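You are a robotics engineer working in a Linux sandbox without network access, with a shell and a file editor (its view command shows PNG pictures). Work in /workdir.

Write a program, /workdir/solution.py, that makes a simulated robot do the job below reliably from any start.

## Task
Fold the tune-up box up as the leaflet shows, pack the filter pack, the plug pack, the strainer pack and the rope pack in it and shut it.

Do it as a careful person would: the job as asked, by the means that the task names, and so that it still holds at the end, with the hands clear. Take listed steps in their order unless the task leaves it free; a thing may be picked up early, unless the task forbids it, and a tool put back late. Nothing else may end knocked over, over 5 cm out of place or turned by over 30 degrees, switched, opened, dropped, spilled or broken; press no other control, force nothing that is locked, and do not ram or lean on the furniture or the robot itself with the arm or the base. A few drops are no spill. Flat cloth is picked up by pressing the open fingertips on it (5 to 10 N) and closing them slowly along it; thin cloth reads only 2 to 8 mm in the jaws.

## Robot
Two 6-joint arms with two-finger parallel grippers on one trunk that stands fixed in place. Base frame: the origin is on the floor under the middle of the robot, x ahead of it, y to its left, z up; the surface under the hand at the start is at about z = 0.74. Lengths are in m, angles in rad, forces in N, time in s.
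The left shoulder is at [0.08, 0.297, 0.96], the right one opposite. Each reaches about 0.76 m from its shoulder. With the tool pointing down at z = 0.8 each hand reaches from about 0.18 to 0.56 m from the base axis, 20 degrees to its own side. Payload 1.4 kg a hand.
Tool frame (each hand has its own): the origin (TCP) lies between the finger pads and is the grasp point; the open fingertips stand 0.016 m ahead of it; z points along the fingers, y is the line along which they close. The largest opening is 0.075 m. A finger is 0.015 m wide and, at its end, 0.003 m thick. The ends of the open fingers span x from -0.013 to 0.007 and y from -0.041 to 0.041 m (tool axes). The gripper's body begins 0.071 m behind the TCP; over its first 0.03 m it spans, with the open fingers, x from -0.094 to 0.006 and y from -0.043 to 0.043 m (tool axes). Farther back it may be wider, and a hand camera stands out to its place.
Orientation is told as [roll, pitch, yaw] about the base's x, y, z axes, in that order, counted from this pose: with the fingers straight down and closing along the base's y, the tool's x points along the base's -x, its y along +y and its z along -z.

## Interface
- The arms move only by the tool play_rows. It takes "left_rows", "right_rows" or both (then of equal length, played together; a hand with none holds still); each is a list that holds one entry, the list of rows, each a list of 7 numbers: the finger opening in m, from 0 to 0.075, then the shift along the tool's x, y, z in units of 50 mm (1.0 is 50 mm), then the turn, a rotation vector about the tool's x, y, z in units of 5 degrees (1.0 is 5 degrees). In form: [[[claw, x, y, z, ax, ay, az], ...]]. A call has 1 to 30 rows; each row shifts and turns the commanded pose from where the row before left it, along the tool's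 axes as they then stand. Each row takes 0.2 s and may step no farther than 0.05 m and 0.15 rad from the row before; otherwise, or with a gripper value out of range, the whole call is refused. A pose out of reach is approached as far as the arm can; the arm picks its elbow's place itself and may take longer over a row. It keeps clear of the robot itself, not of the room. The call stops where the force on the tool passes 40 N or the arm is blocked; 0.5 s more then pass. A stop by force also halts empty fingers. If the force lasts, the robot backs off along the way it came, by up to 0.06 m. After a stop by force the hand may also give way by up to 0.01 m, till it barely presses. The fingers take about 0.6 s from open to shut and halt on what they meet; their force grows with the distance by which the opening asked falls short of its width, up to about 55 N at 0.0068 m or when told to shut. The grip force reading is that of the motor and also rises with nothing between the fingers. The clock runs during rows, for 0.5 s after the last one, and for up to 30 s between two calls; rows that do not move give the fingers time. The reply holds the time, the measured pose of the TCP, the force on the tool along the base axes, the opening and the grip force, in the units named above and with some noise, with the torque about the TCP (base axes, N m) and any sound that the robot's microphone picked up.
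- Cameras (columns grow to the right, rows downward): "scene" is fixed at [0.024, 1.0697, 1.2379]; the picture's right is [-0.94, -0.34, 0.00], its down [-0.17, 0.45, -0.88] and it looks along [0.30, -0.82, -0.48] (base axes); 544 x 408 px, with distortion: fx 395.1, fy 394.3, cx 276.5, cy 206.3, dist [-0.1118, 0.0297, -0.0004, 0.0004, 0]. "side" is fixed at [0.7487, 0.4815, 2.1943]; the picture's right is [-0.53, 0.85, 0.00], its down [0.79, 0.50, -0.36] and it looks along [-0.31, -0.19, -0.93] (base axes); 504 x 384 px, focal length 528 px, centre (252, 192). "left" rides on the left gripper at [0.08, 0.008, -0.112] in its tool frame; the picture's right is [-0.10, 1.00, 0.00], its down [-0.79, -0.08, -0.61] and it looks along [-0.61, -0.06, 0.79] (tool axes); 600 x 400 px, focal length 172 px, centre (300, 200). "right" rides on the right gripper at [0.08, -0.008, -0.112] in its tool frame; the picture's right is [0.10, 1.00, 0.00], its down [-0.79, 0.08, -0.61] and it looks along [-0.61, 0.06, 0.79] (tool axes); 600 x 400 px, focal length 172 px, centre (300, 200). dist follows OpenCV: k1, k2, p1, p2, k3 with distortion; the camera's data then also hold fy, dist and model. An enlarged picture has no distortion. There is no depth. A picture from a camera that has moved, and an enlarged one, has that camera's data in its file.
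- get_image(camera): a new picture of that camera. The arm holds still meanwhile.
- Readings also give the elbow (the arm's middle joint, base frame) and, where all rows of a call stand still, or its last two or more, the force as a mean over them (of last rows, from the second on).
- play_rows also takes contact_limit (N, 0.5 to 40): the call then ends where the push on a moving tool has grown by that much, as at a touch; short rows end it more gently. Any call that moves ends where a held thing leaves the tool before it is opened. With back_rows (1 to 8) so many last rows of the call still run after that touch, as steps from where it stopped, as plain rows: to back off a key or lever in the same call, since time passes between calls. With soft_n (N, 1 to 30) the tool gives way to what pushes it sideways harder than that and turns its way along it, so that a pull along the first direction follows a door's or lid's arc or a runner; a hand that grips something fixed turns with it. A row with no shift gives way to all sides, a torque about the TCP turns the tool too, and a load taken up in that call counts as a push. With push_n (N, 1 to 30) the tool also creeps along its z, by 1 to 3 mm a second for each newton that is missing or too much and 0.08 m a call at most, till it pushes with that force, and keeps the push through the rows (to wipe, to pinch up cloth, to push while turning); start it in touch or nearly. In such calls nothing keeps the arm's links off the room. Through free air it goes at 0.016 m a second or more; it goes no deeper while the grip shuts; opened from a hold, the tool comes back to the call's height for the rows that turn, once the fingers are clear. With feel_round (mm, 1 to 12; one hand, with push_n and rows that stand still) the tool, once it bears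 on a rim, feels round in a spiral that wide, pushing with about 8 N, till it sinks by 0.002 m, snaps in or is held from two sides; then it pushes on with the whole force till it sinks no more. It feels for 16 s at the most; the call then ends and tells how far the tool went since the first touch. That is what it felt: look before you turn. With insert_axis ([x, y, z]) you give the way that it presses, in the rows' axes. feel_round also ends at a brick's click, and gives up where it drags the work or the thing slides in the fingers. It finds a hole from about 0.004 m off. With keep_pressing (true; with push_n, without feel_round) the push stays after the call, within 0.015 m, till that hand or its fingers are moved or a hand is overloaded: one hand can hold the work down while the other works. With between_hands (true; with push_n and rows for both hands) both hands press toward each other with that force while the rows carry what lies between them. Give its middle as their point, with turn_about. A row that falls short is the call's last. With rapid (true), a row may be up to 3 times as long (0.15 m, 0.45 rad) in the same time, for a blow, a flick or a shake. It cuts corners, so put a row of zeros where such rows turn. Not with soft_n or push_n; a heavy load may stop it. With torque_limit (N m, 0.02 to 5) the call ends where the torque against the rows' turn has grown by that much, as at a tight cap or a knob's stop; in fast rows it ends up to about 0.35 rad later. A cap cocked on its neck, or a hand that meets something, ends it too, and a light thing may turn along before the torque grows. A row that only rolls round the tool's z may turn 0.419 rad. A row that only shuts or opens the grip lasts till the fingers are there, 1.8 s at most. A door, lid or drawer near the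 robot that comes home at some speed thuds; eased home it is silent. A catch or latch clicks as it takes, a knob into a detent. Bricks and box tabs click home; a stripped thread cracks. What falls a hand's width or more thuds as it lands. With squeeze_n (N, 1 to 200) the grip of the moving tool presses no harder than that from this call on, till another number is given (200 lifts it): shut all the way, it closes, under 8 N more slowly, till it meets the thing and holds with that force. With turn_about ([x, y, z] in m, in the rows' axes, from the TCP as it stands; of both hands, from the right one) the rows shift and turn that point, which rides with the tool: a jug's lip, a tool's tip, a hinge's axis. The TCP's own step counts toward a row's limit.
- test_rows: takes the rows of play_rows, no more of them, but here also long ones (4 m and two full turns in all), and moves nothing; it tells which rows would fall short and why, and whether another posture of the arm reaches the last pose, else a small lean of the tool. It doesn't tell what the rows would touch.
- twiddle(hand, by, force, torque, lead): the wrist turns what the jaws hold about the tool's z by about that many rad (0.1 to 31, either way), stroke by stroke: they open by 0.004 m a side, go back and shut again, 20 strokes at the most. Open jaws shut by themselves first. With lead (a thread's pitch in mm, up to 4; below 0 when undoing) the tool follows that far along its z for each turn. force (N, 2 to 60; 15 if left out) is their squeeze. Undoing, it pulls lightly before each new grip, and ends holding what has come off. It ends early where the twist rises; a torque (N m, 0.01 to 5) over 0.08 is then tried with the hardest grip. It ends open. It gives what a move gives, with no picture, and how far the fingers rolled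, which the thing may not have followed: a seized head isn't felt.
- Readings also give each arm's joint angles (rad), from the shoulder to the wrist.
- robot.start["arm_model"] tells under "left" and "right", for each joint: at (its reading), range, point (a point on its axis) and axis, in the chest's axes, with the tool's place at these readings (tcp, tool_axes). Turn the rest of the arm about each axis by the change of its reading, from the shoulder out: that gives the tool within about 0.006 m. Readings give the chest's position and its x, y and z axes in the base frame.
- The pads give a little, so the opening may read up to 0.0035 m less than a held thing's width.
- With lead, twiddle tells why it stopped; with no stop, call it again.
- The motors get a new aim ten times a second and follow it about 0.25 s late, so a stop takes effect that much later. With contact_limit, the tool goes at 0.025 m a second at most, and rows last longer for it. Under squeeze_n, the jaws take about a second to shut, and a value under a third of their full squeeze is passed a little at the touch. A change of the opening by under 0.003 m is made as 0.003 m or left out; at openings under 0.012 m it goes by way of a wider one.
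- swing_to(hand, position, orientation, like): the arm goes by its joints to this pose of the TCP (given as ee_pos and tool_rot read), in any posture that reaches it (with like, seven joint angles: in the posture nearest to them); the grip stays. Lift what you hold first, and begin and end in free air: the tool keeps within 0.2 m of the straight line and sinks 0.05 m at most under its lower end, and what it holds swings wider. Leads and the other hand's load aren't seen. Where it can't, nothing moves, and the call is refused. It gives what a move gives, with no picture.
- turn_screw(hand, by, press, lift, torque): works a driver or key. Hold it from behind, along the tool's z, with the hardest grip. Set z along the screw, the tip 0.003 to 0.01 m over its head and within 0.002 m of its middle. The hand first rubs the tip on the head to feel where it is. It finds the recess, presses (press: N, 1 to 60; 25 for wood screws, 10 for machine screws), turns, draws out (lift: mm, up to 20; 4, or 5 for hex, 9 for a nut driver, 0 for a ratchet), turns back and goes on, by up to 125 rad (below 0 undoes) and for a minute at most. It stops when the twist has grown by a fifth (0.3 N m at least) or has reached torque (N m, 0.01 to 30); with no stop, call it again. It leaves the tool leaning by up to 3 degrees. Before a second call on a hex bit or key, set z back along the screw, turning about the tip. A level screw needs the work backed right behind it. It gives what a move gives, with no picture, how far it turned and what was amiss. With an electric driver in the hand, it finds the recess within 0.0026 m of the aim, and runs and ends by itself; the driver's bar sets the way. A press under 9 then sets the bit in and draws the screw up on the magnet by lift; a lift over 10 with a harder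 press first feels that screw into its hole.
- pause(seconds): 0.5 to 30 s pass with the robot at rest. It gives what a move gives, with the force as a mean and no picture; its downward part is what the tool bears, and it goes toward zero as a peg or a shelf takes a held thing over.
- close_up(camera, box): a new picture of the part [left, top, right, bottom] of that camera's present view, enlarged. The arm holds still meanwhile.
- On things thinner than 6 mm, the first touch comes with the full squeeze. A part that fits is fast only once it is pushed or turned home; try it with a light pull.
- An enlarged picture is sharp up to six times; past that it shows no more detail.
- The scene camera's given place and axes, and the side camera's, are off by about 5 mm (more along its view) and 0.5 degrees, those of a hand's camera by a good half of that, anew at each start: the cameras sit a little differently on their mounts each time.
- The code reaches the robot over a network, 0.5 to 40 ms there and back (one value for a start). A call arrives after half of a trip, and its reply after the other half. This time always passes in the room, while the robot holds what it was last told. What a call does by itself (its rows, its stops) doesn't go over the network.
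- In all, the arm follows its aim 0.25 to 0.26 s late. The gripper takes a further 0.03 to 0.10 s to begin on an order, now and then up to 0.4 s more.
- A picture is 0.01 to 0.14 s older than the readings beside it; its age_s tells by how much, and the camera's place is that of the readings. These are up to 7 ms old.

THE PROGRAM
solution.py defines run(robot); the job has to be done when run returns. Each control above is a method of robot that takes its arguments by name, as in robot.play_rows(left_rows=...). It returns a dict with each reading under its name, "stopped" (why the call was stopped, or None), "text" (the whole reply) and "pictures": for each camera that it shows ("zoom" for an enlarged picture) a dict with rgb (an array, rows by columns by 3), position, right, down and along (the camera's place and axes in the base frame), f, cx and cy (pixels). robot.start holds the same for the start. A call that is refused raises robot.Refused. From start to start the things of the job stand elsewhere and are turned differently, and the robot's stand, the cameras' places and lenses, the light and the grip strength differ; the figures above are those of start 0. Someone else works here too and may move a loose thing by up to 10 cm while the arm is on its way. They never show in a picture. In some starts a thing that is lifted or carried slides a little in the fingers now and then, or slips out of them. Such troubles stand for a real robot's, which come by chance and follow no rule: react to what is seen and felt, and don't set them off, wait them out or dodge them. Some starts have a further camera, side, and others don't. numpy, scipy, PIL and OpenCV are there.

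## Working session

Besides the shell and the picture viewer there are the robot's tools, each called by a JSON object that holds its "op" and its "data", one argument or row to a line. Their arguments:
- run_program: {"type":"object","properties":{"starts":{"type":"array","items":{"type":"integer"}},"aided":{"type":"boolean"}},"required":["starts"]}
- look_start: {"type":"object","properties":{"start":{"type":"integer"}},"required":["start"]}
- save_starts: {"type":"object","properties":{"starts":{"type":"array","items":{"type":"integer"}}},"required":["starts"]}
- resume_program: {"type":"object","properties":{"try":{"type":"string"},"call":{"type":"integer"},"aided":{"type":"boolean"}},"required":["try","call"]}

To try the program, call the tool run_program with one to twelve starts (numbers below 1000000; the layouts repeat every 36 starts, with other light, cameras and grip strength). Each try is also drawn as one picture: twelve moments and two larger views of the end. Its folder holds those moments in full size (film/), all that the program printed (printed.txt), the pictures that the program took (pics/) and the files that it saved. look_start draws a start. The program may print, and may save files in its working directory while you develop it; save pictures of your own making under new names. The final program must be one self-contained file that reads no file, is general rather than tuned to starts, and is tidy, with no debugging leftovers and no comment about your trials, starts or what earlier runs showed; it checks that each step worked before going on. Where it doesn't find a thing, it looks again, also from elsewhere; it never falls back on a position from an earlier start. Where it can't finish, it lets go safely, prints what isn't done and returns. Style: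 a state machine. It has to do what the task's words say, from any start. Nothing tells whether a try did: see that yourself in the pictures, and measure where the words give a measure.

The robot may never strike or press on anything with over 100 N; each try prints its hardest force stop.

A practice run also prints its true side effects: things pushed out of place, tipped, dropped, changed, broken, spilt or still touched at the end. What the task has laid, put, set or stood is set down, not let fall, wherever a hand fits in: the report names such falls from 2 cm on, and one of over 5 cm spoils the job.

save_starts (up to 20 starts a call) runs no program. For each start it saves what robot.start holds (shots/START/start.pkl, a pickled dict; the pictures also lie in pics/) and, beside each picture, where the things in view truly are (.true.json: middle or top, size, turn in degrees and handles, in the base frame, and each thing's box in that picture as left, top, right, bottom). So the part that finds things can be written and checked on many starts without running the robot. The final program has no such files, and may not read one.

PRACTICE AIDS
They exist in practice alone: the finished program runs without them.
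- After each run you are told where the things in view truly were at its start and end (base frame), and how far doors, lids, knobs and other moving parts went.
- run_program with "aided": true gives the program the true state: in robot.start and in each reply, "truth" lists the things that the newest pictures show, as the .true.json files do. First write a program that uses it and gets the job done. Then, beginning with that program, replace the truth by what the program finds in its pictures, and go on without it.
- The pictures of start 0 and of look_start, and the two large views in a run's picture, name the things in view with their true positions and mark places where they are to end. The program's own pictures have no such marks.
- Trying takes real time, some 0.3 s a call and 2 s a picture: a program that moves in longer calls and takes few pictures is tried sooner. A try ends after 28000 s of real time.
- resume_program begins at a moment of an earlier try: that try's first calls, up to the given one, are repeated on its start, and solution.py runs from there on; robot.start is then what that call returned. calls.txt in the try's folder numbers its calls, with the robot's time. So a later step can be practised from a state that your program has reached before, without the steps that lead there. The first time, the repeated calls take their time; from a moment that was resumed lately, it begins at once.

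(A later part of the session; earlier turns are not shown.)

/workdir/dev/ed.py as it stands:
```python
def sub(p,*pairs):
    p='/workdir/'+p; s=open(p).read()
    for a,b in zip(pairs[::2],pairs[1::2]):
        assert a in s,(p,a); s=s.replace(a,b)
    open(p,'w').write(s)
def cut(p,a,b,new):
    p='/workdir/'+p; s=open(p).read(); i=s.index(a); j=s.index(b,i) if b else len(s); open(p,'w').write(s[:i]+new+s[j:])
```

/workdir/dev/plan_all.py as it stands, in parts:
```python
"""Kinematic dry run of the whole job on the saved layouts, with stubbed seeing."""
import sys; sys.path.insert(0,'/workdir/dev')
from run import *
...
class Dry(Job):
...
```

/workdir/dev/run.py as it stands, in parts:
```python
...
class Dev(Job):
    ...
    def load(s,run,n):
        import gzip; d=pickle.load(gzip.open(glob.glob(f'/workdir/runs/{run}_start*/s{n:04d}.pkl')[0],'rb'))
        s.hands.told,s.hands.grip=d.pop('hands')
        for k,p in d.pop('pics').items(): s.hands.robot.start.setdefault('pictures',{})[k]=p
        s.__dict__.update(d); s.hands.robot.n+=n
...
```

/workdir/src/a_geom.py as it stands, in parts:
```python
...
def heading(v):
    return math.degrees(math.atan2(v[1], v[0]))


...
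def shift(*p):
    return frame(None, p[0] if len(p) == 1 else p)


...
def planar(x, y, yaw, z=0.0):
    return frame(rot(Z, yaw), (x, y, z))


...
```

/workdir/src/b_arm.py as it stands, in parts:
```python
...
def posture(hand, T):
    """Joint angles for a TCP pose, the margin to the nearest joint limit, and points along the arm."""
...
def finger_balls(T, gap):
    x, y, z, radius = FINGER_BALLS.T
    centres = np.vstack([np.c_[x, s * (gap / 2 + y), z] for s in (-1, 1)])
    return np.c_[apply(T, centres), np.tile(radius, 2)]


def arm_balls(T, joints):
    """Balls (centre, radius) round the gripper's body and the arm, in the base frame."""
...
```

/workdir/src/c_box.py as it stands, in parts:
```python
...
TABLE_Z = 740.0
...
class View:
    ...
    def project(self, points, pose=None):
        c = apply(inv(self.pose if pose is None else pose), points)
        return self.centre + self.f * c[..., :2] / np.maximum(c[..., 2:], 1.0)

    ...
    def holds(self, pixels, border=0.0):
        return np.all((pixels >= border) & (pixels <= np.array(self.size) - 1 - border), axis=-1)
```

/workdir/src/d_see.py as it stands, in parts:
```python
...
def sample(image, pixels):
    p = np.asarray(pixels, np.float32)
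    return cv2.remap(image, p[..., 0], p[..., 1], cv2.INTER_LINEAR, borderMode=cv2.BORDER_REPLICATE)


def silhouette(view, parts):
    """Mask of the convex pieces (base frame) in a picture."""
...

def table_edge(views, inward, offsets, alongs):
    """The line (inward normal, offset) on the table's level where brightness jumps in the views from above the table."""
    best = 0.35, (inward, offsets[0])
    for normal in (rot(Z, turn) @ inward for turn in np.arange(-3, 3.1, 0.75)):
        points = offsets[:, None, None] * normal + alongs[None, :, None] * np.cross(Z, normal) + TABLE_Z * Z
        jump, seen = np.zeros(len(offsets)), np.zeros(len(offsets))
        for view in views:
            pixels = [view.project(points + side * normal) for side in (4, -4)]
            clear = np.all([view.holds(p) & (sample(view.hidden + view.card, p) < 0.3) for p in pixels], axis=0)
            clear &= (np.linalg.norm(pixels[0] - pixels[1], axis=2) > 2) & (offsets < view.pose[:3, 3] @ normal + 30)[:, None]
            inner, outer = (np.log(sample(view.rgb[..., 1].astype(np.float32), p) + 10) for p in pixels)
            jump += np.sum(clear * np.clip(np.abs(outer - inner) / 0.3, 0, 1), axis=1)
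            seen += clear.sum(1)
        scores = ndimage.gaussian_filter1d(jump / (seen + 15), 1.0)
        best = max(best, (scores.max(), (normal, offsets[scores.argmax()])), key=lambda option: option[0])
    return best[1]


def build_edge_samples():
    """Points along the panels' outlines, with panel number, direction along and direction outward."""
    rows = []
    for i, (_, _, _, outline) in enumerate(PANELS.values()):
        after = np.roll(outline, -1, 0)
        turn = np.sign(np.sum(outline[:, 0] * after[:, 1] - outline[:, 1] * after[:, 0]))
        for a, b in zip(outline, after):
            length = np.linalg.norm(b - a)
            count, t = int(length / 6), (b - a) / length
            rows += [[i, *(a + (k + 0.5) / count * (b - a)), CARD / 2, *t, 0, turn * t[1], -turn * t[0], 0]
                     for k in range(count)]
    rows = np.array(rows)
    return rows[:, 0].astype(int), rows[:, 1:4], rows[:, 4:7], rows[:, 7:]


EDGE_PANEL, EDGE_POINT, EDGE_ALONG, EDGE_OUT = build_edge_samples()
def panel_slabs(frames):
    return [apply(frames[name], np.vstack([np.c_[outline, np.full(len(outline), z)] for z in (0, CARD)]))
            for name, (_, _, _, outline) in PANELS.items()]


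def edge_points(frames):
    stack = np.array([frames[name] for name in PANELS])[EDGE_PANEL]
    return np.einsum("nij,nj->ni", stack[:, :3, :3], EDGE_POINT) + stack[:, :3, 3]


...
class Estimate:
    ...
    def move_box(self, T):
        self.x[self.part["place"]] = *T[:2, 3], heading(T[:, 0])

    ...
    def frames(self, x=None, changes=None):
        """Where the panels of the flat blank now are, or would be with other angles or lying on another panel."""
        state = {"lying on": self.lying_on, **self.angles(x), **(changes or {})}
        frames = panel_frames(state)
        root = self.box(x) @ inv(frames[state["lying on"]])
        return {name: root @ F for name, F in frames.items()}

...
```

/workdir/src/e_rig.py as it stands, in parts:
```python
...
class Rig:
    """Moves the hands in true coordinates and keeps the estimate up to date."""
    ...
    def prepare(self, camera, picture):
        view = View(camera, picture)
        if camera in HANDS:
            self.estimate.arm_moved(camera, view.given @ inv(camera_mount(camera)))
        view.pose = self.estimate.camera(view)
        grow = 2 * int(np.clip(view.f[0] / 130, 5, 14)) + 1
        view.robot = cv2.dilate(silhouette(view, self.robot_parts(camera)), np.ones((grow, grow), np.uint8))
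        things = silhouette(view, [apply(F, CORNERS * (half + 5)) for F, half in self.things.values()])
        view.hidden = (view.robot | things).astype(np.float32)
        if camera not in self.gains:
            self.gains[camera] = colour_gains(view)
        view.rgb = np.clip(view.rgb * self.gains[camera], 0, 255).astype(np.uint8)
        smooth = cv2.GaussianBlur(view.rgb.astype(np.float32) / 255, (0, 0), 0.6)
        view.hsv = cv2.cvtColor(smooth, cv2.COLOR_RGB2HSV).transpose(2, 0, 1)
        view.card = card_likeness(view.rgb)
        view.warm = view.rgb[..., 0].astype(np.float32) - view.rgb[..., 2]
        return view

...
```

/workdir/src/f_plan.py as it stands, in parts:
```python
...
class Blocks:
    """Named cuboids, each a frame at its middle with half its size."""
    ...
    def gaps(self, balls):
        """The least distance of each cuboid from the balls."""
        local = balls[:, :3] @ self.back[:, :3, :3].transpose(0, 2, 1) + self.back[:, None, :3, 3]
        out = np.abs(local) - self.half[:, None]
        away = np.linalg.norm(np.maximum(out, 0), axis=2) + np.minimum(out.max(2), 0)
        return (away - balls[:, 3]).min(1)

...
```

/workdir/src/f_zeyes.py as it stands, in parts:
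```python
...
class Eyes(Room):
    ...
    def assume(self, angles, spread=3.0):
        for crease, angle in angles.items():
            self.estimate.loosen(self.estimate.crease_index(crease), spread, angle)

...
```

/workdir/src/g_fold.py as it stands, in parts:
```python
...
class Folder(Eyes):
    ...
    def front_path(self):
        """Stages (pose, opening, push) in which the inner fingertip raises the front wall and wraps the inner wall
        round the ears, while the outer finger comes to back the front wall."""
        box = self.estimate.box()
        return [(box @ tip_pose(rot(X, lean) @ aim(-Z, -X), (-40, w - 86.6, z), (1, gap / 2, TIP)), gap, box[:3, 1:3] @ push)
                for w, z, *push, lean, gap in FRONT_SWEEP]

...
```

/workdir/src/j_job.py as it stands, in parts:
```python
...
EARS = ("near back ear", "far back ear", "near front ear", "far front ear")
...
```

View /workdir/view/a.png

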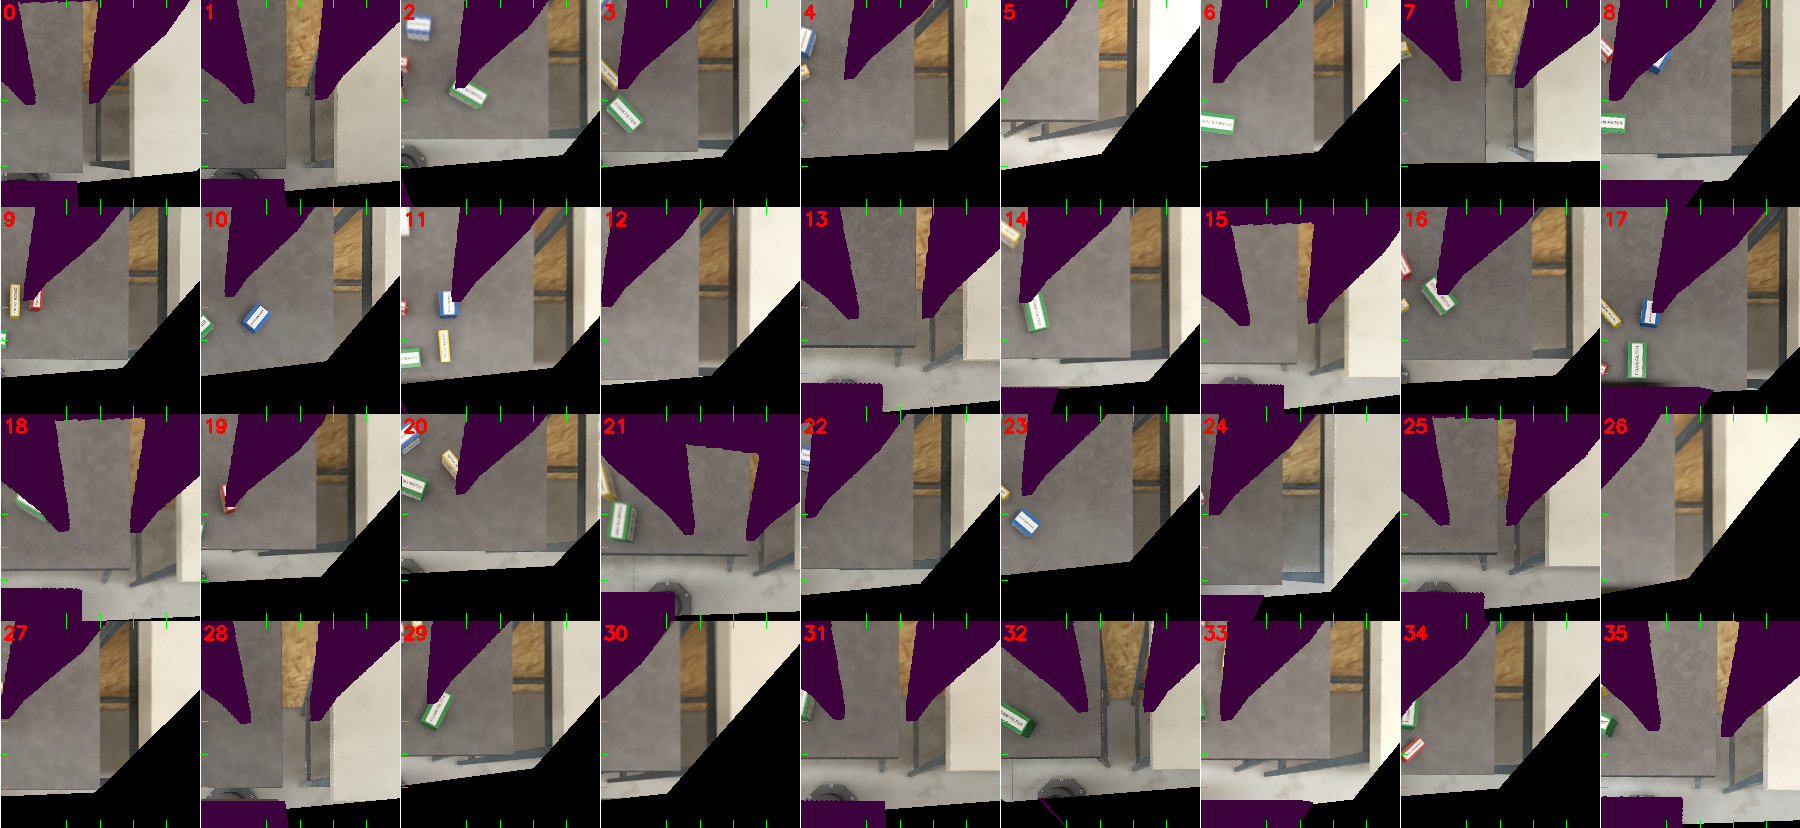

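```bash
cd /workdir; python3 - <<'E'
import sys; sys.path.insert(0,'/workdir/dev')
from ed import *
cut('src/d_see.py','def table_edge','def build_edge_samples','''def table_edge(views, inward, offsets, alongs):
    """The innermost line (inward normal, offset) on the table's level along which the colour jumps; None if there is none."""
    turns = np.arange(-3, 3.1, 0.75)
    jump, seen = np.zeros((2, len(turns), len(offsets)))
    for view in views:
        shades = np.log(cv2.GaussianBlur(view.rgb.astype(np.float32), (0, 0), 0.7) + 10)
        for i, normal in enumerate(rot(Z, turn) @ inward for turn in turns):
            points = offsets[:, None, None] * normal + alongs[None, :, None] * np.cross(Z, normal) + TABLE_Z * Z
            inner, outer = (view.project(points + side * normal) for side in (4, -4))
            clear = np.all([view.holds(p, 3) & (sample(view.hidden + view.box, p) < 0.1) for p in (inner, outer)], axis=0)
            clear &= np.linalg.norm(inner - outer, axis=2) > 2.5
            change = np.abs(sample(shades, outer) - sample(shades, inner)).max(2)
            jump[i] += np.sum(clear * np.clip((change - 0.05) / 0.12, 0, 1), axis=1)
            seen[i] += clear.sum(1)
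    scores = ndimage.gaussian_filter1d(jump / (seen + 6), 1.0, axis=1)
    strong = np.flatnonzero(scores.max(0) > 0.5)
    if not strong.size:
        return None
    scores[:, offsets < offsets[strong[-1]] - 14] = 0
    i, j = np.unravel_index(scores.argmax(), scores.shape)
    return rot(Z, turns[i]) @ inward, offsets[j]


''')
sub('src/e_rig.py','''        view.hidden = (view.robot | things).astype(np.float32)
''','''        view.hidden = (view.robot | things).astype(np.float32)
        view.box = cv2.dilate(silhouette(view, panel_slabs(self.estimate.frames())), np.ones((grow, grow), np.uint8))
''')
E
cat > /tmp/edge.py <<'E'
import sys; sys.path.insert(0,'/workdir/dev')
from run import *
class Still:
    def __init__(s,k): s.start=pickle.load(open(f'/workdir/shots/{k}/start.pkl','rb'))
est=pickle.load(open('/workdir/dev/start_est.pkl','rb')); out=[]
for k in range(36):
    R=Rig(Still(k)); R.estimate=est[k]; V=[R.prepare(h,R.hands.robot.start['pictures'][h]) for h in HANDS]
    a=table_edge(V,X,np.arange(100.,400,2),np.arange(-430.,500,10)); b=table_edge(V[1:],Y,np.arange(-700.,-380,2),np.arange(-700.,-(a[1] if a else 200)-10,6))
    out.append(f"{k}: "+' '.join(f'{e[1]:.0f}/{heading(e[0]):.0f}' if e else '-' for e in (a,b)))
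print(' | '.join(out))
E
python3 /tmp/edge.py
cat > /tmp/zone.py <<'E'
import sys; sys.path.insert(0,'/workdir/dev')
from plan_all import *
R=Dry(21); R.edges=[(X,190),(Y,-540)]; R.assume({k:85 for k in (*SIDES,*EARS)})
balls=[]
for st in ((400,50,-10),(380,0,0),(420,0,-10)):
    R.estimate.move_box(planar(*st,TABLE_Z)); b=[np.c_[edge_points(R.estimate.frames()),np.full(len(EDGE_POINT),8.)]]
    for T,gap,_ in R.front_path(): b+= [arm_balls(T,posture('right',T)[2]),finger_balls(T,gap)]
    T=shift(0,0,50)@R.front_path()[0][0]; b.append(arm_balls(T,posture('right',T)[2]))
    b=np.vstack(b); print(st)
    for y in range(-140,-381,-30):
        print(y,' '.join('%4d'%min(99,Blocks({'p':(shift(x,y,754),np.array([1,1,14.]))}).gaps(b)[0]) for x in range(200,641,40)))
E
python3 /tmp/zone.py
```

```text
0: 182/0 -436/88 | 1: 196/0 -446/88 | 2: 398/3 -624/88 | 3: 244/0 -482/88 | 4: 198/-2 -526/88 | 5: 344/-1 -476/88 | 6: 376/-3 -520/88 | 7: 188/0 -440/88 | 8: 238/0 -580/88 | 9: 246/0 -572/88 | 10: 188/0 -586/88 | 11: 186/-1 -584/88 | 12: 184/0 -480/88 | 13: 288/0 -536/88 | 14: 246/0 -576/88 | 15: 232/-1 -478/88 | 16: 240/0 -596/90 | 17: 190/-2 -630/88 | 18: 234/1 -580/88 | 19: 296/0 -530/88 | 20: 292/0 -622/88 | 21: 288/-1 -630/88 | 22: 236/0 -522/88 | 23: 192/0 -580/88 | 24: 190/0 -446/90 | 25: 286/0 -478/88 | 26: 186/0 -410/88 | 27: 194/0 -486/88 | 28: 200/0 -440/89 | 29: 292/1 -524/88 | 30: 250/0 -424/88 | 31: 294/0 -484/88 | 32: 292/0 -484/88 | 33: 284/0 -572/88 | 34: 242/0 -470/88 | 35: 240/0 -538/88
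(400, 50, -10)
-140   68   29    1   -7   -4    1    8   10   48   85   99   99
-170   71   46   30   -3   -1    6    2   17   55   94   99   99
-200   68   62   34   10    6   14   29   39   67   99   99   99
-230   69   65   36   21   22   18   35   65   87   99   99   99
-260   78   75   45   32   28   25   45   79   99   99   99   99
-290   95   89   64   54   48   44   59   89   99   99   99   99
-320   99   99   89   81   74   70   81   99   99   99   99   99
-350   99   99   99   99   99   98   99   99   99   99   99   99
-380   99   99   99   99   99   99   99   99   99   99   99   99
(380, 0, 0)
-140   73   33   -5   -8   -7   -7   -8   -5   33   73   99   99
-170   77   38   -1   14   14   14   14   -1   38   77   99   99
-200   79   39    0   -8   -7   -7   -8    0   39   79   99   99
-230   86   50   25   13   -3    8   18   25   50   86   99   99
-260   80   64   54   20   10   10   16   44   71   99   99   99
-290   80   65   61   30   22   22   24   50   86   99   99   99
-320   84   70   66   39   32   32   34   57   90   99   99   99
-350   96   83   82   60   55   55   57   74   99   99   99   99
-380   99   99   99   86   82   82   83   96   99   99   99   99
(420, 0, -10)
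-140   90   50   11    0   -6   -7   -3    3   15   55   94   99
-170   87   47    8    4    6   15    8   -3   23   60   99   99
-200   86   51   18    4   -2   -6   -1   -6   31   70   99   99
-230   77   64   44   13    0    8   12   12   40   77   99   99
-260   76   63   54   22   13   11   19   41   58   89   99   99
-290   79   67   53   26   22   22   27   54   83   99   99   99
-320   90   80   63   42   36   32   37   64   99   99   99   99
-350   99   98   82   66   60   54   57   79   99   99   99   99
-380   99   99   99   93   86   80   82   99   99   99   99   99
```

```bash
cd /workdir; ls; wc -l src/*.py dev/*.py; cat solution.py; df -h /workdir | tail -1
```

```text
dev
pics
runs
shots
solution.py
src
start0
view
   115 src/a_geom.py
   237 src/b_arm.py
    90 src/c_box.py
   428 src/d_see.py
   101 src/e_rig.py
   183 src/f_plan.py
   249 src/f_zeyes.py
   561 src/g_fold.py
   128 src/h_shut.py
   161 src/i_pack.py
   225 src/j_job.py
    29 dev/calfit.py
    18 dev/calfit2.py
    27 dev/calfit3.py
    26 dev/chain.py
    31 dev/clear_fit.py
    20 dev/clear_fit2.py
    16 dev/clear_fit3.py
     7 dev/ed.py
   146 dev/exp.py
    28 dev/feas.py
    22 dev/feas2.py
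    21 dev/feas3.py
    46 dev/feas4.py
    55 dev/fit0.py
   299 dev/g_fold_v2.py
    17 dev/geo.py
    10 dev/kin_test.py
    22 dev/layouts.py
    36 dev/mock.py
    11 dev/mont.py
   206 dev/old_g_fold.py
    18 dev/overlay.py
    58 dev/plan_all.py
    22 dev/prise_test.py
    14 dev/rect.py
    13 dev/rect2.py
    12 dev/rect3.py
    98 dev/run.py
     8 dev/show.py
    24 dev/start_test.py
    19 dev/stiff.py
    10 dev/summ.py
    12 dev/t1.py
    12 dev/tops.py
    29 dev/track_test.py
    18 dev/util.py
  3938 total
import sys; sys.path.insert(0,'/workdir/dev')
from run import go
def run(robot): go(robot,stop_at=lambda R:R.state=='raise_sides')
/dev/vda        252G  4.1G   78G   6% /
```

```bash
cd /workdir; cat src/a_geom.py src/b_arm.py src/c_box.py
```

```text
import contextlib
import itertools
import math

import cv2
import numpy as np
from scipy import ndimage, optimize
from scipy.spatial import distance
from scipy.spatial.transform import Rotation

# Lengths are in mm and angles in degrees everywhere; the robot's units appear only in Robot calls.

X, Y, Z = np.eye(3)
TOOL_DOWN = np.diag([-1.0, 1.0, -1.0])
HANDS = ("left", "right")
TIP = 16.0                      # the fingertips lie this far ahead of the TCP
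OPEN = 75.0


class Trouble(Exception):
    """A step did not work."""


class NoRoom(Trouble):
    """The arms can't do a step where the things now stand."""


class GiveUp(Exception):
    """A step has been tried too often."""


def unit(v):
    v = np.asarray(v, float)
    return v / np.linalg.norm(v)


def wrap(angle, period=360.0):
    return (angle + period / 2) % period - period / 2


def sind(a):
    return math.sin(math.radians(a))


def cosd(a):
    return math.cos(math.radians(a))


def heading(v):
    return math.degrees(math.atan2(v[1], v[0]))


def rot(axis, angle):
    x, y, z = unit(axis)
    k = np.array([[0, -z, y], [z, 0, -x], [-y, x, 0]])
    return np.eye(3) + sind(angle) * k + (1 - cosd(angle)) * k @ k


def rotvec(R):
    return np.degrees(Rotation.from_matrix(R).as_rotvec())


def from_rotvec(v):
    return Rotation.from_rotvec(np.radians(v)).as_matrix()


def frame(R=None, p=(0, 0, 0)):
    T = np.eye(4)
    if R is not None:
        T[:3, :3] = R
    T[:3, 3] = p
    return T


def shift(*p):
    return frame(None, p[0] if len(p) == 1 else p)


def inv(T):
    return frame(T[:3, :3].T, -T[:3, :3].T @ T[:3, 3])


def apply(T, points):
    return np.asarray(points, float) @ T[:3, :3].T + T[:3, 3]


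def turn_about(point, axis, angle):
    R = rot(axis, angle)
    return frame(R, point - R @ np.asarray(point, float))


def planar(x, y, yaw, z=0.0):
    return frame(rot(Z, yaw), (x, y, z))


def blend(A, B, s):
    turn = from_rotvec(s * rotvec(A[:3, :3].T @ B[:3, :3]))
    return frame(A[:3, :3] @ turn, (1 - s) * A[:3, 3] + s * B[:3, 3])


def apart(A, B):
    """Distance and angle between two poses."""
    return np.linalg.norm(A[:3, 3] - B[:3, 3]), np.linalg.norm(rotvec(A[:3, :3].T @ B[:3, :3]))


def aim(along, camera_side):
    """Tool orientation with the fingers pointing along one direction and the camera toward another."""
    z = unit(along)
    x = unit(np.asarray(camera_side, float) - z * np.dot(z, camera_side))
    return np.column_stack([x, np.cross(z, x), z])


def tip_pose(R, point, tip=(0, 0, TIP)):
    """The TCP pose that puts a given point of the fingers on a point."""
    return frame(R, np.asarray(point, float) - R @ np.asarray(tip, float))
from a_geom import *


# ---------------------------------------------------------------- arms

JOINT_LOW = np.array([-148.0, -88.0, 2.0, -88.0, 2.0, -118.0])
JOINT_HIGH = np.array([173.0, 118.0, 175.0, 88.0, 178.0, 118.0])
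SHOULDER_Z = 960.0
UPPER_ARM, FOREARM, FOREARM_SLOPE = 264.0, math.hypot(245, 60), math.atan2(60, 245)
WRIST_IN_TOOL = np.array([-44.0, 0.0, -166.3])
JOINT_STIFFNESS = np.array([4.0, 7.0, 5.5, 0.3, 0.3, 0.17])     # N m per degree


def side_of(hand):
    return 1.0 if hand == "left" else -1.0


def arm_base(hand):
    return np.array([60.0, 300.0 * side_of(hand), SHOULDER_Z])


def posture(hand, T):
    """Joint angles for a TCP pose, the margin to the nearest joint limit, and points along the arm."""
    s = side_of(hand)
    wrist = apply(T, WRIST_IN_TOOL)
    d = wrist - arm_base(hand)
    yaw = heading(d)
    plane = rot(Z, yaw)
    R = plane.T @ T[:3, :3]
    pitch = math.atan2(-R[0, 2], -R[2, 2])
    roll = math.degrees(math.asin(max(-1.0, min(1.0, R[1, 2]))))
    rest = (rot(Y, math.degrees(pitch)) @ rot(X, roll)).T @ R @ TOOL_DOWN
    spin = heading(rest[:, 0])
    r = math.hypot(d[0], d[1]) - 20 + 74 * math.sin(pitch)
    h = d[2] + 74 * math.cos(pitch)
    span = math.hypot(r, h)
    spare = UPPER_ARM + FOREARM - span
    span = min(max(span, 30.0), UPPER_ARM + FOREARM - 1e-6)
    upper = math.atan2(h, r) + math.acos((UPPER_ARM ** 2 + span ** 2 - FOREARM ** 2) / (2 * UPPER_ARM * span))
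    er, eh = UPPER_ARM * math.cos(upper), UPPER_ARM * math.sin(upper)
    fore = math.degrees(FOREARM_SLOPE - math.atan2(h - eh, r - er))
    q2 = 90 - math.degrees(upper)
    q = np.array([-s * yaw, q2, 90 + fore - q2, 90 + math.degrees(pitch) - fore, 90 + s * roll, s * spin])
    margin = min(np.min(q - JOINT_LOW), np.min(JOINT_HIGH - q), spare)
    points = [arm_base(hand) + plane @ (20 + a, 0, b) for a, b in ((0, 0), (er, eh), (r, h))] + [wrist]
    return q, margin, np.array(points)


def true_pose(hand, q, errors=np.zeros(27)):
    """The TCP pose for joint readings, given the arm's errors: 6 joint offsets, then 7 link shifts."""
    s = side_of(hand)
    q = q + errors[:6]
    links = ((rot(Z, -s * q[0]), arm_base(hand)), (rot(Y, q[1]), (20, 0, 0)), (rot(Y, q[2] - 90), (0, 0, 264)),
             (rot(Y, q[3] - 90), (245, 0, 60)), (rot(X, s * (q[4] - 90)), (0, 0, -74)),
             (rot(Z, s * q[5]), (0, 0, 0)), (TOOL_DOWN, (-44, 0, -166.3)))
    T = np.eye(4)
    for (R, p), off in zip(links, errors[6:].reshape(7, 3)):
        T = T @ frame(R, p + off)
    return T


def joint_give(hand, q, point):
    """How far each joint gives way per newton along x, y and z at a point of the tool."""
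    here = apply(true_pose(hand, q), point)
    levers = np.array([apply(true_pose(hand, q + 0.01 * e), point) - here for e in np.eye(6)]) / math.radians(10)
    return levers / JOINT_STIFFNESS[:, None]


def camera_mount(hand):
    s = side_of(hand)
    axes = np.array([[-0.0978 * s, -0.7866, -0.6096], [0.9952, -0.0773 * s, -0.0599 * s], [0, -0.6126, 0.7904]])
    return frame(Rotation.from_matrix(axes).as_matrix(), (79.8, 7.8 * s, -112.0))


def cuboid(xs, ys, zs):
    return np.array([(x, y, z) for x in xs for y in ys for z in zs], float)


CORNERS = cuboid((-1, 1), (-1, 1), (-1, 1))


def rod(a, b, radius):
    along = unit(np.subtract(b, a))
    across = unit(np.cross(along, X if abs(along[0]) < 0.8 else Y))
    ring = np.array([rot(along, k * 45) @ across for k in range(8)]) * radius * 1.05
    return np.vstack([a + ring, b + ring])


def gripper_parts(hand, gap):
    """Convex pieces of the gripper in the tool frame."""
    levels = ((TIP, -5, 3), (-14, -35, 7.5), (-42, -64, 19), (-52, -100, 23), (-65, -100, 23))
    parts = []
    for s in (-1, 1):
        rings = [cuboid((x, 7), (s * gap / 2, s * (gap / 2 + t)), (z,)) for z, x, t in levels]
        parts += [np.vstack(pair) for pair in zip(rings, rings[1:])]
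    y = 8 * side_of(hand)
    return parts + [cuboid((-97, 7), (-43, 43), (-90, -65)), rod((-44, 0, -90), (-44, 0, -200), 29),
                    cuboid((68, 98), (y - 12, y + 12), (-135, -105)), rod((-20, 0, -122), (75, y, -124), 6)]


def arm_parts(hand, T):
    """Convex pieces of the arm in the base frame."""
    shoulder, elbow, forearm_end, wrist = posture(hand, T)[2]
    outward = unit(np.cross(T[:3, 2], np.cross(Z, wrist - shoulder)))
    return [rod(shoulder, elbow, 42), rod(elbow, forearm_end, 45), rod(forearm_end, wrist, 40),
            rod(wrist, wrist + 72 * outward, 32), rod(forearm_end, wrist + 55 * outward, 32)]


def build_finger_balls():
    """Balls (x, distance from the pad, z, radius) that fill one finger."""
    balls = []
    for depth in (1.5, 6, 11, 17, 24, 31, 39, 48, 58, 70):
        radius = np.interp(depth, (0, 30, 58, 68), (3, 7.5, 19, 23)) / 2
        back = np.interp(depth, (0, 58, 68), (-5, -64, -100)) + radius
        count = math.ceil((7 - radius - back) / max(5, 1.3 * radius)) + 1
        balls += [(x, radius, TIP - depth, radius) for x in np.linspace(back, 7 - radius, count)]
    return np.array(balls)


FINGER_BALLS = build_finger_balls()
PALM_BALLS = np.array([(x, y, -78, 14) for x in (-84, -64, -44, -24, -6) for y in (-30, -10, 10, 30)]
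                      + [(-44, 0, -z, 30) for z in (105, 125, 145, 166)]
                      + [(83, 0, -120, 24), (50, 0, -123, 12), (25, 0, -123, 12), (0, 0, -122, 12)], float)


def finger_balls(T, gap):
    x, y, z, radius = FINGER_BALLS.T
    centres = np.vstack([np.c_[x, s * (gap / 2 + y), z] for s in (-1, 1)])
    return np.c_[apply(T, centres), np.tile(radius, 2)]


def arm_balls(T, joints):
    """Balls (centre, radius) round the gripper's body and the arm, in the base frame."""
    shoulder, elbow, forearm_end, wrist = joints
    outward = unit(np.cross(T[:3, 2], np.cross(Z, wrist - shoulder)))
    arm = [(*forearm_end, 52), (*(wrist + 65 * outward), 38), (*((forearm_end + wrist) / 2 + 58 * outward), 34)]
    arm += [(*(forearm_end + s * (elbow - forearm_end)), 36) for s in (0.2, 0.4, 0.6, 0.8)]
    return np.vstack([np.c_[apply(T, PALM_BALLS[:, :3]), PALM_BALLS[:, 3]], arm])


class Hands:
    """Moves the two tools through absolute poses and keeps track of what they were told."""

    def __init__(self, robot):
        self.robot = robot
        self.reply = robot.start
        self.told = {h: self.pose(h) for h in HANDS}
        self.grip = {h: OPEN for h in HANDS}
        self.heard_click = False

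    def pose(self, hand):
        R = Rotation.from_euler("xyz", self.reply[hand + "_tool_rot"]).as_matrix() @ TOOL_DOWN
        return frame(R, 1000 * np.array(self.reply[hand + "_ee_pos"]))

    def force(self, hand):
        return np.array(self.reply[hand + "_contact_force"], float)

    def gap(self, hand):
        return 1000 * self.reply[hand + "_finger_gap"]

    def swing(self, hand, T):
        """Goes by the joints; returns whether the robot found a way."""
        q = np.radians(posture(hand, T)[0])
        try:
            self.reply = self.robot.swing_to(
                hand=hand, position=(T[:3, 3] / 1000).tolist(), like=np.insert(q, 2, 0.0).tolist(),
                orientation=Rotation.from_matrix(T[:3, :3] @ TOOL_DOWN).as_euler("xyz").tolist())
        except self.robot.Refused:
            return False
        self.told[hand] = self.pose(hand) if self.reply["stopped"] else T.copy()
        return not self.reply["stopped"]

    def move(self, paths, speed=150.0, turn=35.0, grips=None, settle=0, **options):
        """Follows the waypoints {hand: [pose, ...]}, with one opening for all of them or one for each.

        Two hands pass their waypoints together. Returns why the robot stopped early, or None.
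        """
        step, twist = min(0.2 * speed, 45.0), min(0.2 * turn, 8.0)
        count = max(1, *(len(p) for p in paths.values()))
        stops, openings = {}, {}
        for h, path in paths.items():
            stops[h] = [self.told[h], *path]
            stops[h] += stops[h][-1:] * (count - len(path))
            wanted = (grips or {}).get(h, self.grip[h])
            openings[h] = [self.grip[h], *wanted] if np.ndim(wanted) else [wanted] * (count + 1)
        marks = []
        for i in range(count):
            legs = [apart(*s[i:i + 2]) for s in stops.values()]
            n = max(1, math.ceil(max(max(d / step, a / twist) for d, a in legs) - 1e-6))
            marks += [(i, (k + 1) / n) for k in range(n)]
        marks += marks[-1:] * settle
        for first in range(0, len(marks), 30):
            tracks, rows = {}, {}
            for h in paths:
                part = marks[first:first + 30]
                tracks[h] = [self.told[h]] + [blend(*stops[h][i:i + 2], s) for i, s in part]
                widths = [np.clip(np.interp(s, (0, 1), openings[h][i:i + 2]), 0, OPEN) for i, s in part]
                rows[h + "_rows"] = [[self._row(*leg) for leg in zip(widths, tracks[h], tracks[h][1:])]]
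                self.grip[h] = float(widths[-1])
            self.reply = self.robot.play_rows(**rows, **options)
            self.heard_click |= "click" in str(self.reply.get("heard"))
            stopped = self.reply["stopped"] or ("out of reach" if "out of reach" in self.reply["text"] else None)
            for h, track in tracks.items():
                self.told[h] = self._told_after(h, track, stopped)
            if stopped:
                return stopped
        return None

    @staticmethod
    def _row(width, A, B):
        step = inv(A) @ B
        return [float(width) / 1000] + (step[:3, 3] / 50).tolist() + (rotvec(step[:3, :3]) / 5).tolist()

    def _told_after(self, hand, track, stopped):
        if not stopped:
            return track[-1]
        here = self.pose(hand)
        if "row's line" not in stopped:
            return here
        fine = [blend(a, b, s) for a, b in zip(track, track[1:]) for s in np.linspace(0, 1, 21)]
        return min(fine, key=lambda T: np.dot(apart(T, here), (1.0, 0.5)))

    def go(self, hand, *poses, grip=None, **options):
        return self.move({hand: list(poses)}, grips=None if grip is None else {hand: grip}, **options)

    def set_grip(self, hand, width, **options):
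        return self.go(hand, grip=width, settle=1, **options)

    def pause(self, seconds):
        self.reply = self.robot.pause(seconds=seconds)

    def picture(self, camera, box=None):
        if box is None:
            self.seen = self.robot.get_image(camera=camera)
        else:
            self.seen = self.robot.close_up(camera=camera, box=[int(round(b)) for b in box])
        return self.seen["pictures"][camera if box is None else "zoom"]
from b_arm import *


# ---------------------------------------------------------------- the box

CARD = 3.0
FLUTE = 7.65
TABLE_Z = 740.0


def mirrored(outline):
    return [(-u, v) for u, v in outline[::-1]]


def symmetric(half):
    return half + mirrored(half)


def build_panels():
    """Panel name -> (parent, point on its crease, crease axis, outline), in the flat blank.

    The origin lies on the table under the middle of the floor; the lid is toward +v.
    """
    ear = [(100, 83.5), (148, 83.5), (148, 124), (138, 143.2), (100, 143.2)]
    wing = [(92.5, 146.3), (100, 148), (110, 154.3), (120, 164), (129, 179), (137.2, 195.3), (137.2, 278.7),
            (92.5, 295.6)]
    panels = {
        "floor": (None, (0, 0), X, symmetric([(96.5, -86.6), (96.5, 86.6)])),
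        "front": ("floor", (0, -86.6), -X, symmetric([(98, -140), (98, -86.6)])),
        "ridge": ("front", (0, -139.7), -X, symmetric([(94.3, -146.4), (94.5, -140)])),
        "inner": ("ridge", (0, -146.4), -X, symmetric([(36, -198), (38, -201), (68, -201), (70, -198),
                                                       (91, -198), (94.3, -146.4)])),
        "back": ("floor", (0, 86.6), X, symmetric([(96.5, 86.6), (96.5, 140)])),
        "lid": ("back", (0, 139.7), X, symmetric([(92.5, 140), (92.5, 302.7)])),
        "flap": ("lid", (0, 302.3), X, symmetric([(87, 302.7), (76, 347.5)])),
    }
    for name, s in (("near", -1), ("far", 1)):
        def place(outline, s=s):
            return outline if s > 0 else mirrored(outline)
        panels[name + " side"] = ("floor", (s * 96.5, 0), -s * Y,
                                  place([(96.5, -83.5), (149.7, -83.5), (149.7, 83.5), (96.5, 83.5)]))
        panels[name + " front ear"] = (name + " side", (0, -83.2), -X, place([(u, -v) for u, v in ear[::-1]]))
        panels[name + " back ear"] = (name + " side", (0, 83.2), X, place(ear))
        panels[name + " wing"] = ("lid", (s * 92.5, 0), -s * Y, place(wing))
    return {name: (parent, np.array([*point, CARD / 2]), axis, np.array(outline, float))
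            for name, (parent, point, axis, outline) in panels.items()}


PANELS = build_panels()
CREASES = [name for name in PANELS if name != "floor"]


def panel_frames(angles):
    """Where each panel of the flat blank goes under the given crease angles."""
    frames = {"floor": np.eye(4)}
    for name in CREASES:
        parent, point, axis, _ = PANELS[name]
        frames[name] = frames[parent] @ turn_about(point, axis, angles.get(name, 0.0))
    return frames


class View:
    """A picture with its camera; the pose's columns are right, down and along."""

    def __init__(self, name, picture):
        self.name = name
        self.rgb = np.asarray(picture["rgb"])
        R = Rotation.from_matrix(np.column_stack([picture[k] for k in ("right", "down", "along")])).as_matrix()
        self.given = self.pose = frame(R, 1000 * np.asarray(picture["position"], float))
        self.f = np.array([picture["f"], picture.get("fy", picture["f"])], float)
        self.centre = np.array([picture["cx"], picture["cy"]], float) - 0.5
        self.size = self.rgb.shape[1::-1]
        if picture.get("dist") is not None:
            K = np.array([[self.f[0], 0, self.centre[0]], [0, self.f[1], self.centre[1]], [0, 0, 1]])
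            self.rgb = cv2.undistort(self.rgb, K, np.asarray(picture["dist"], float))

    def project(self, points, pose=None):
        c = apply(inv(self.pose if pose is None else pose), points)
        return self.centre + self.f * c[..., :2] / np.maximum(c[..., 2:], 1.0)

    def rays(self, pixels):
        xy = (np.asarray(pixels, float) - self.centre) / self.f
        return np.concatenate([xy, np.ones_like(xy[..., :1])], -1) @ self.pose[:3, :3].T

    def on_level(self, pixels, z):
        d = self.rays(pixels)
        return self.pose[:3, 3] + d * ((z - self.pose[2, 3]) / d[..., 2:])

    def holds(self, pixels, border=0.0):
        return np.all((pixels >= border) & (pixels <= np.array(self.size) - 1 - border), axis=-1)
```

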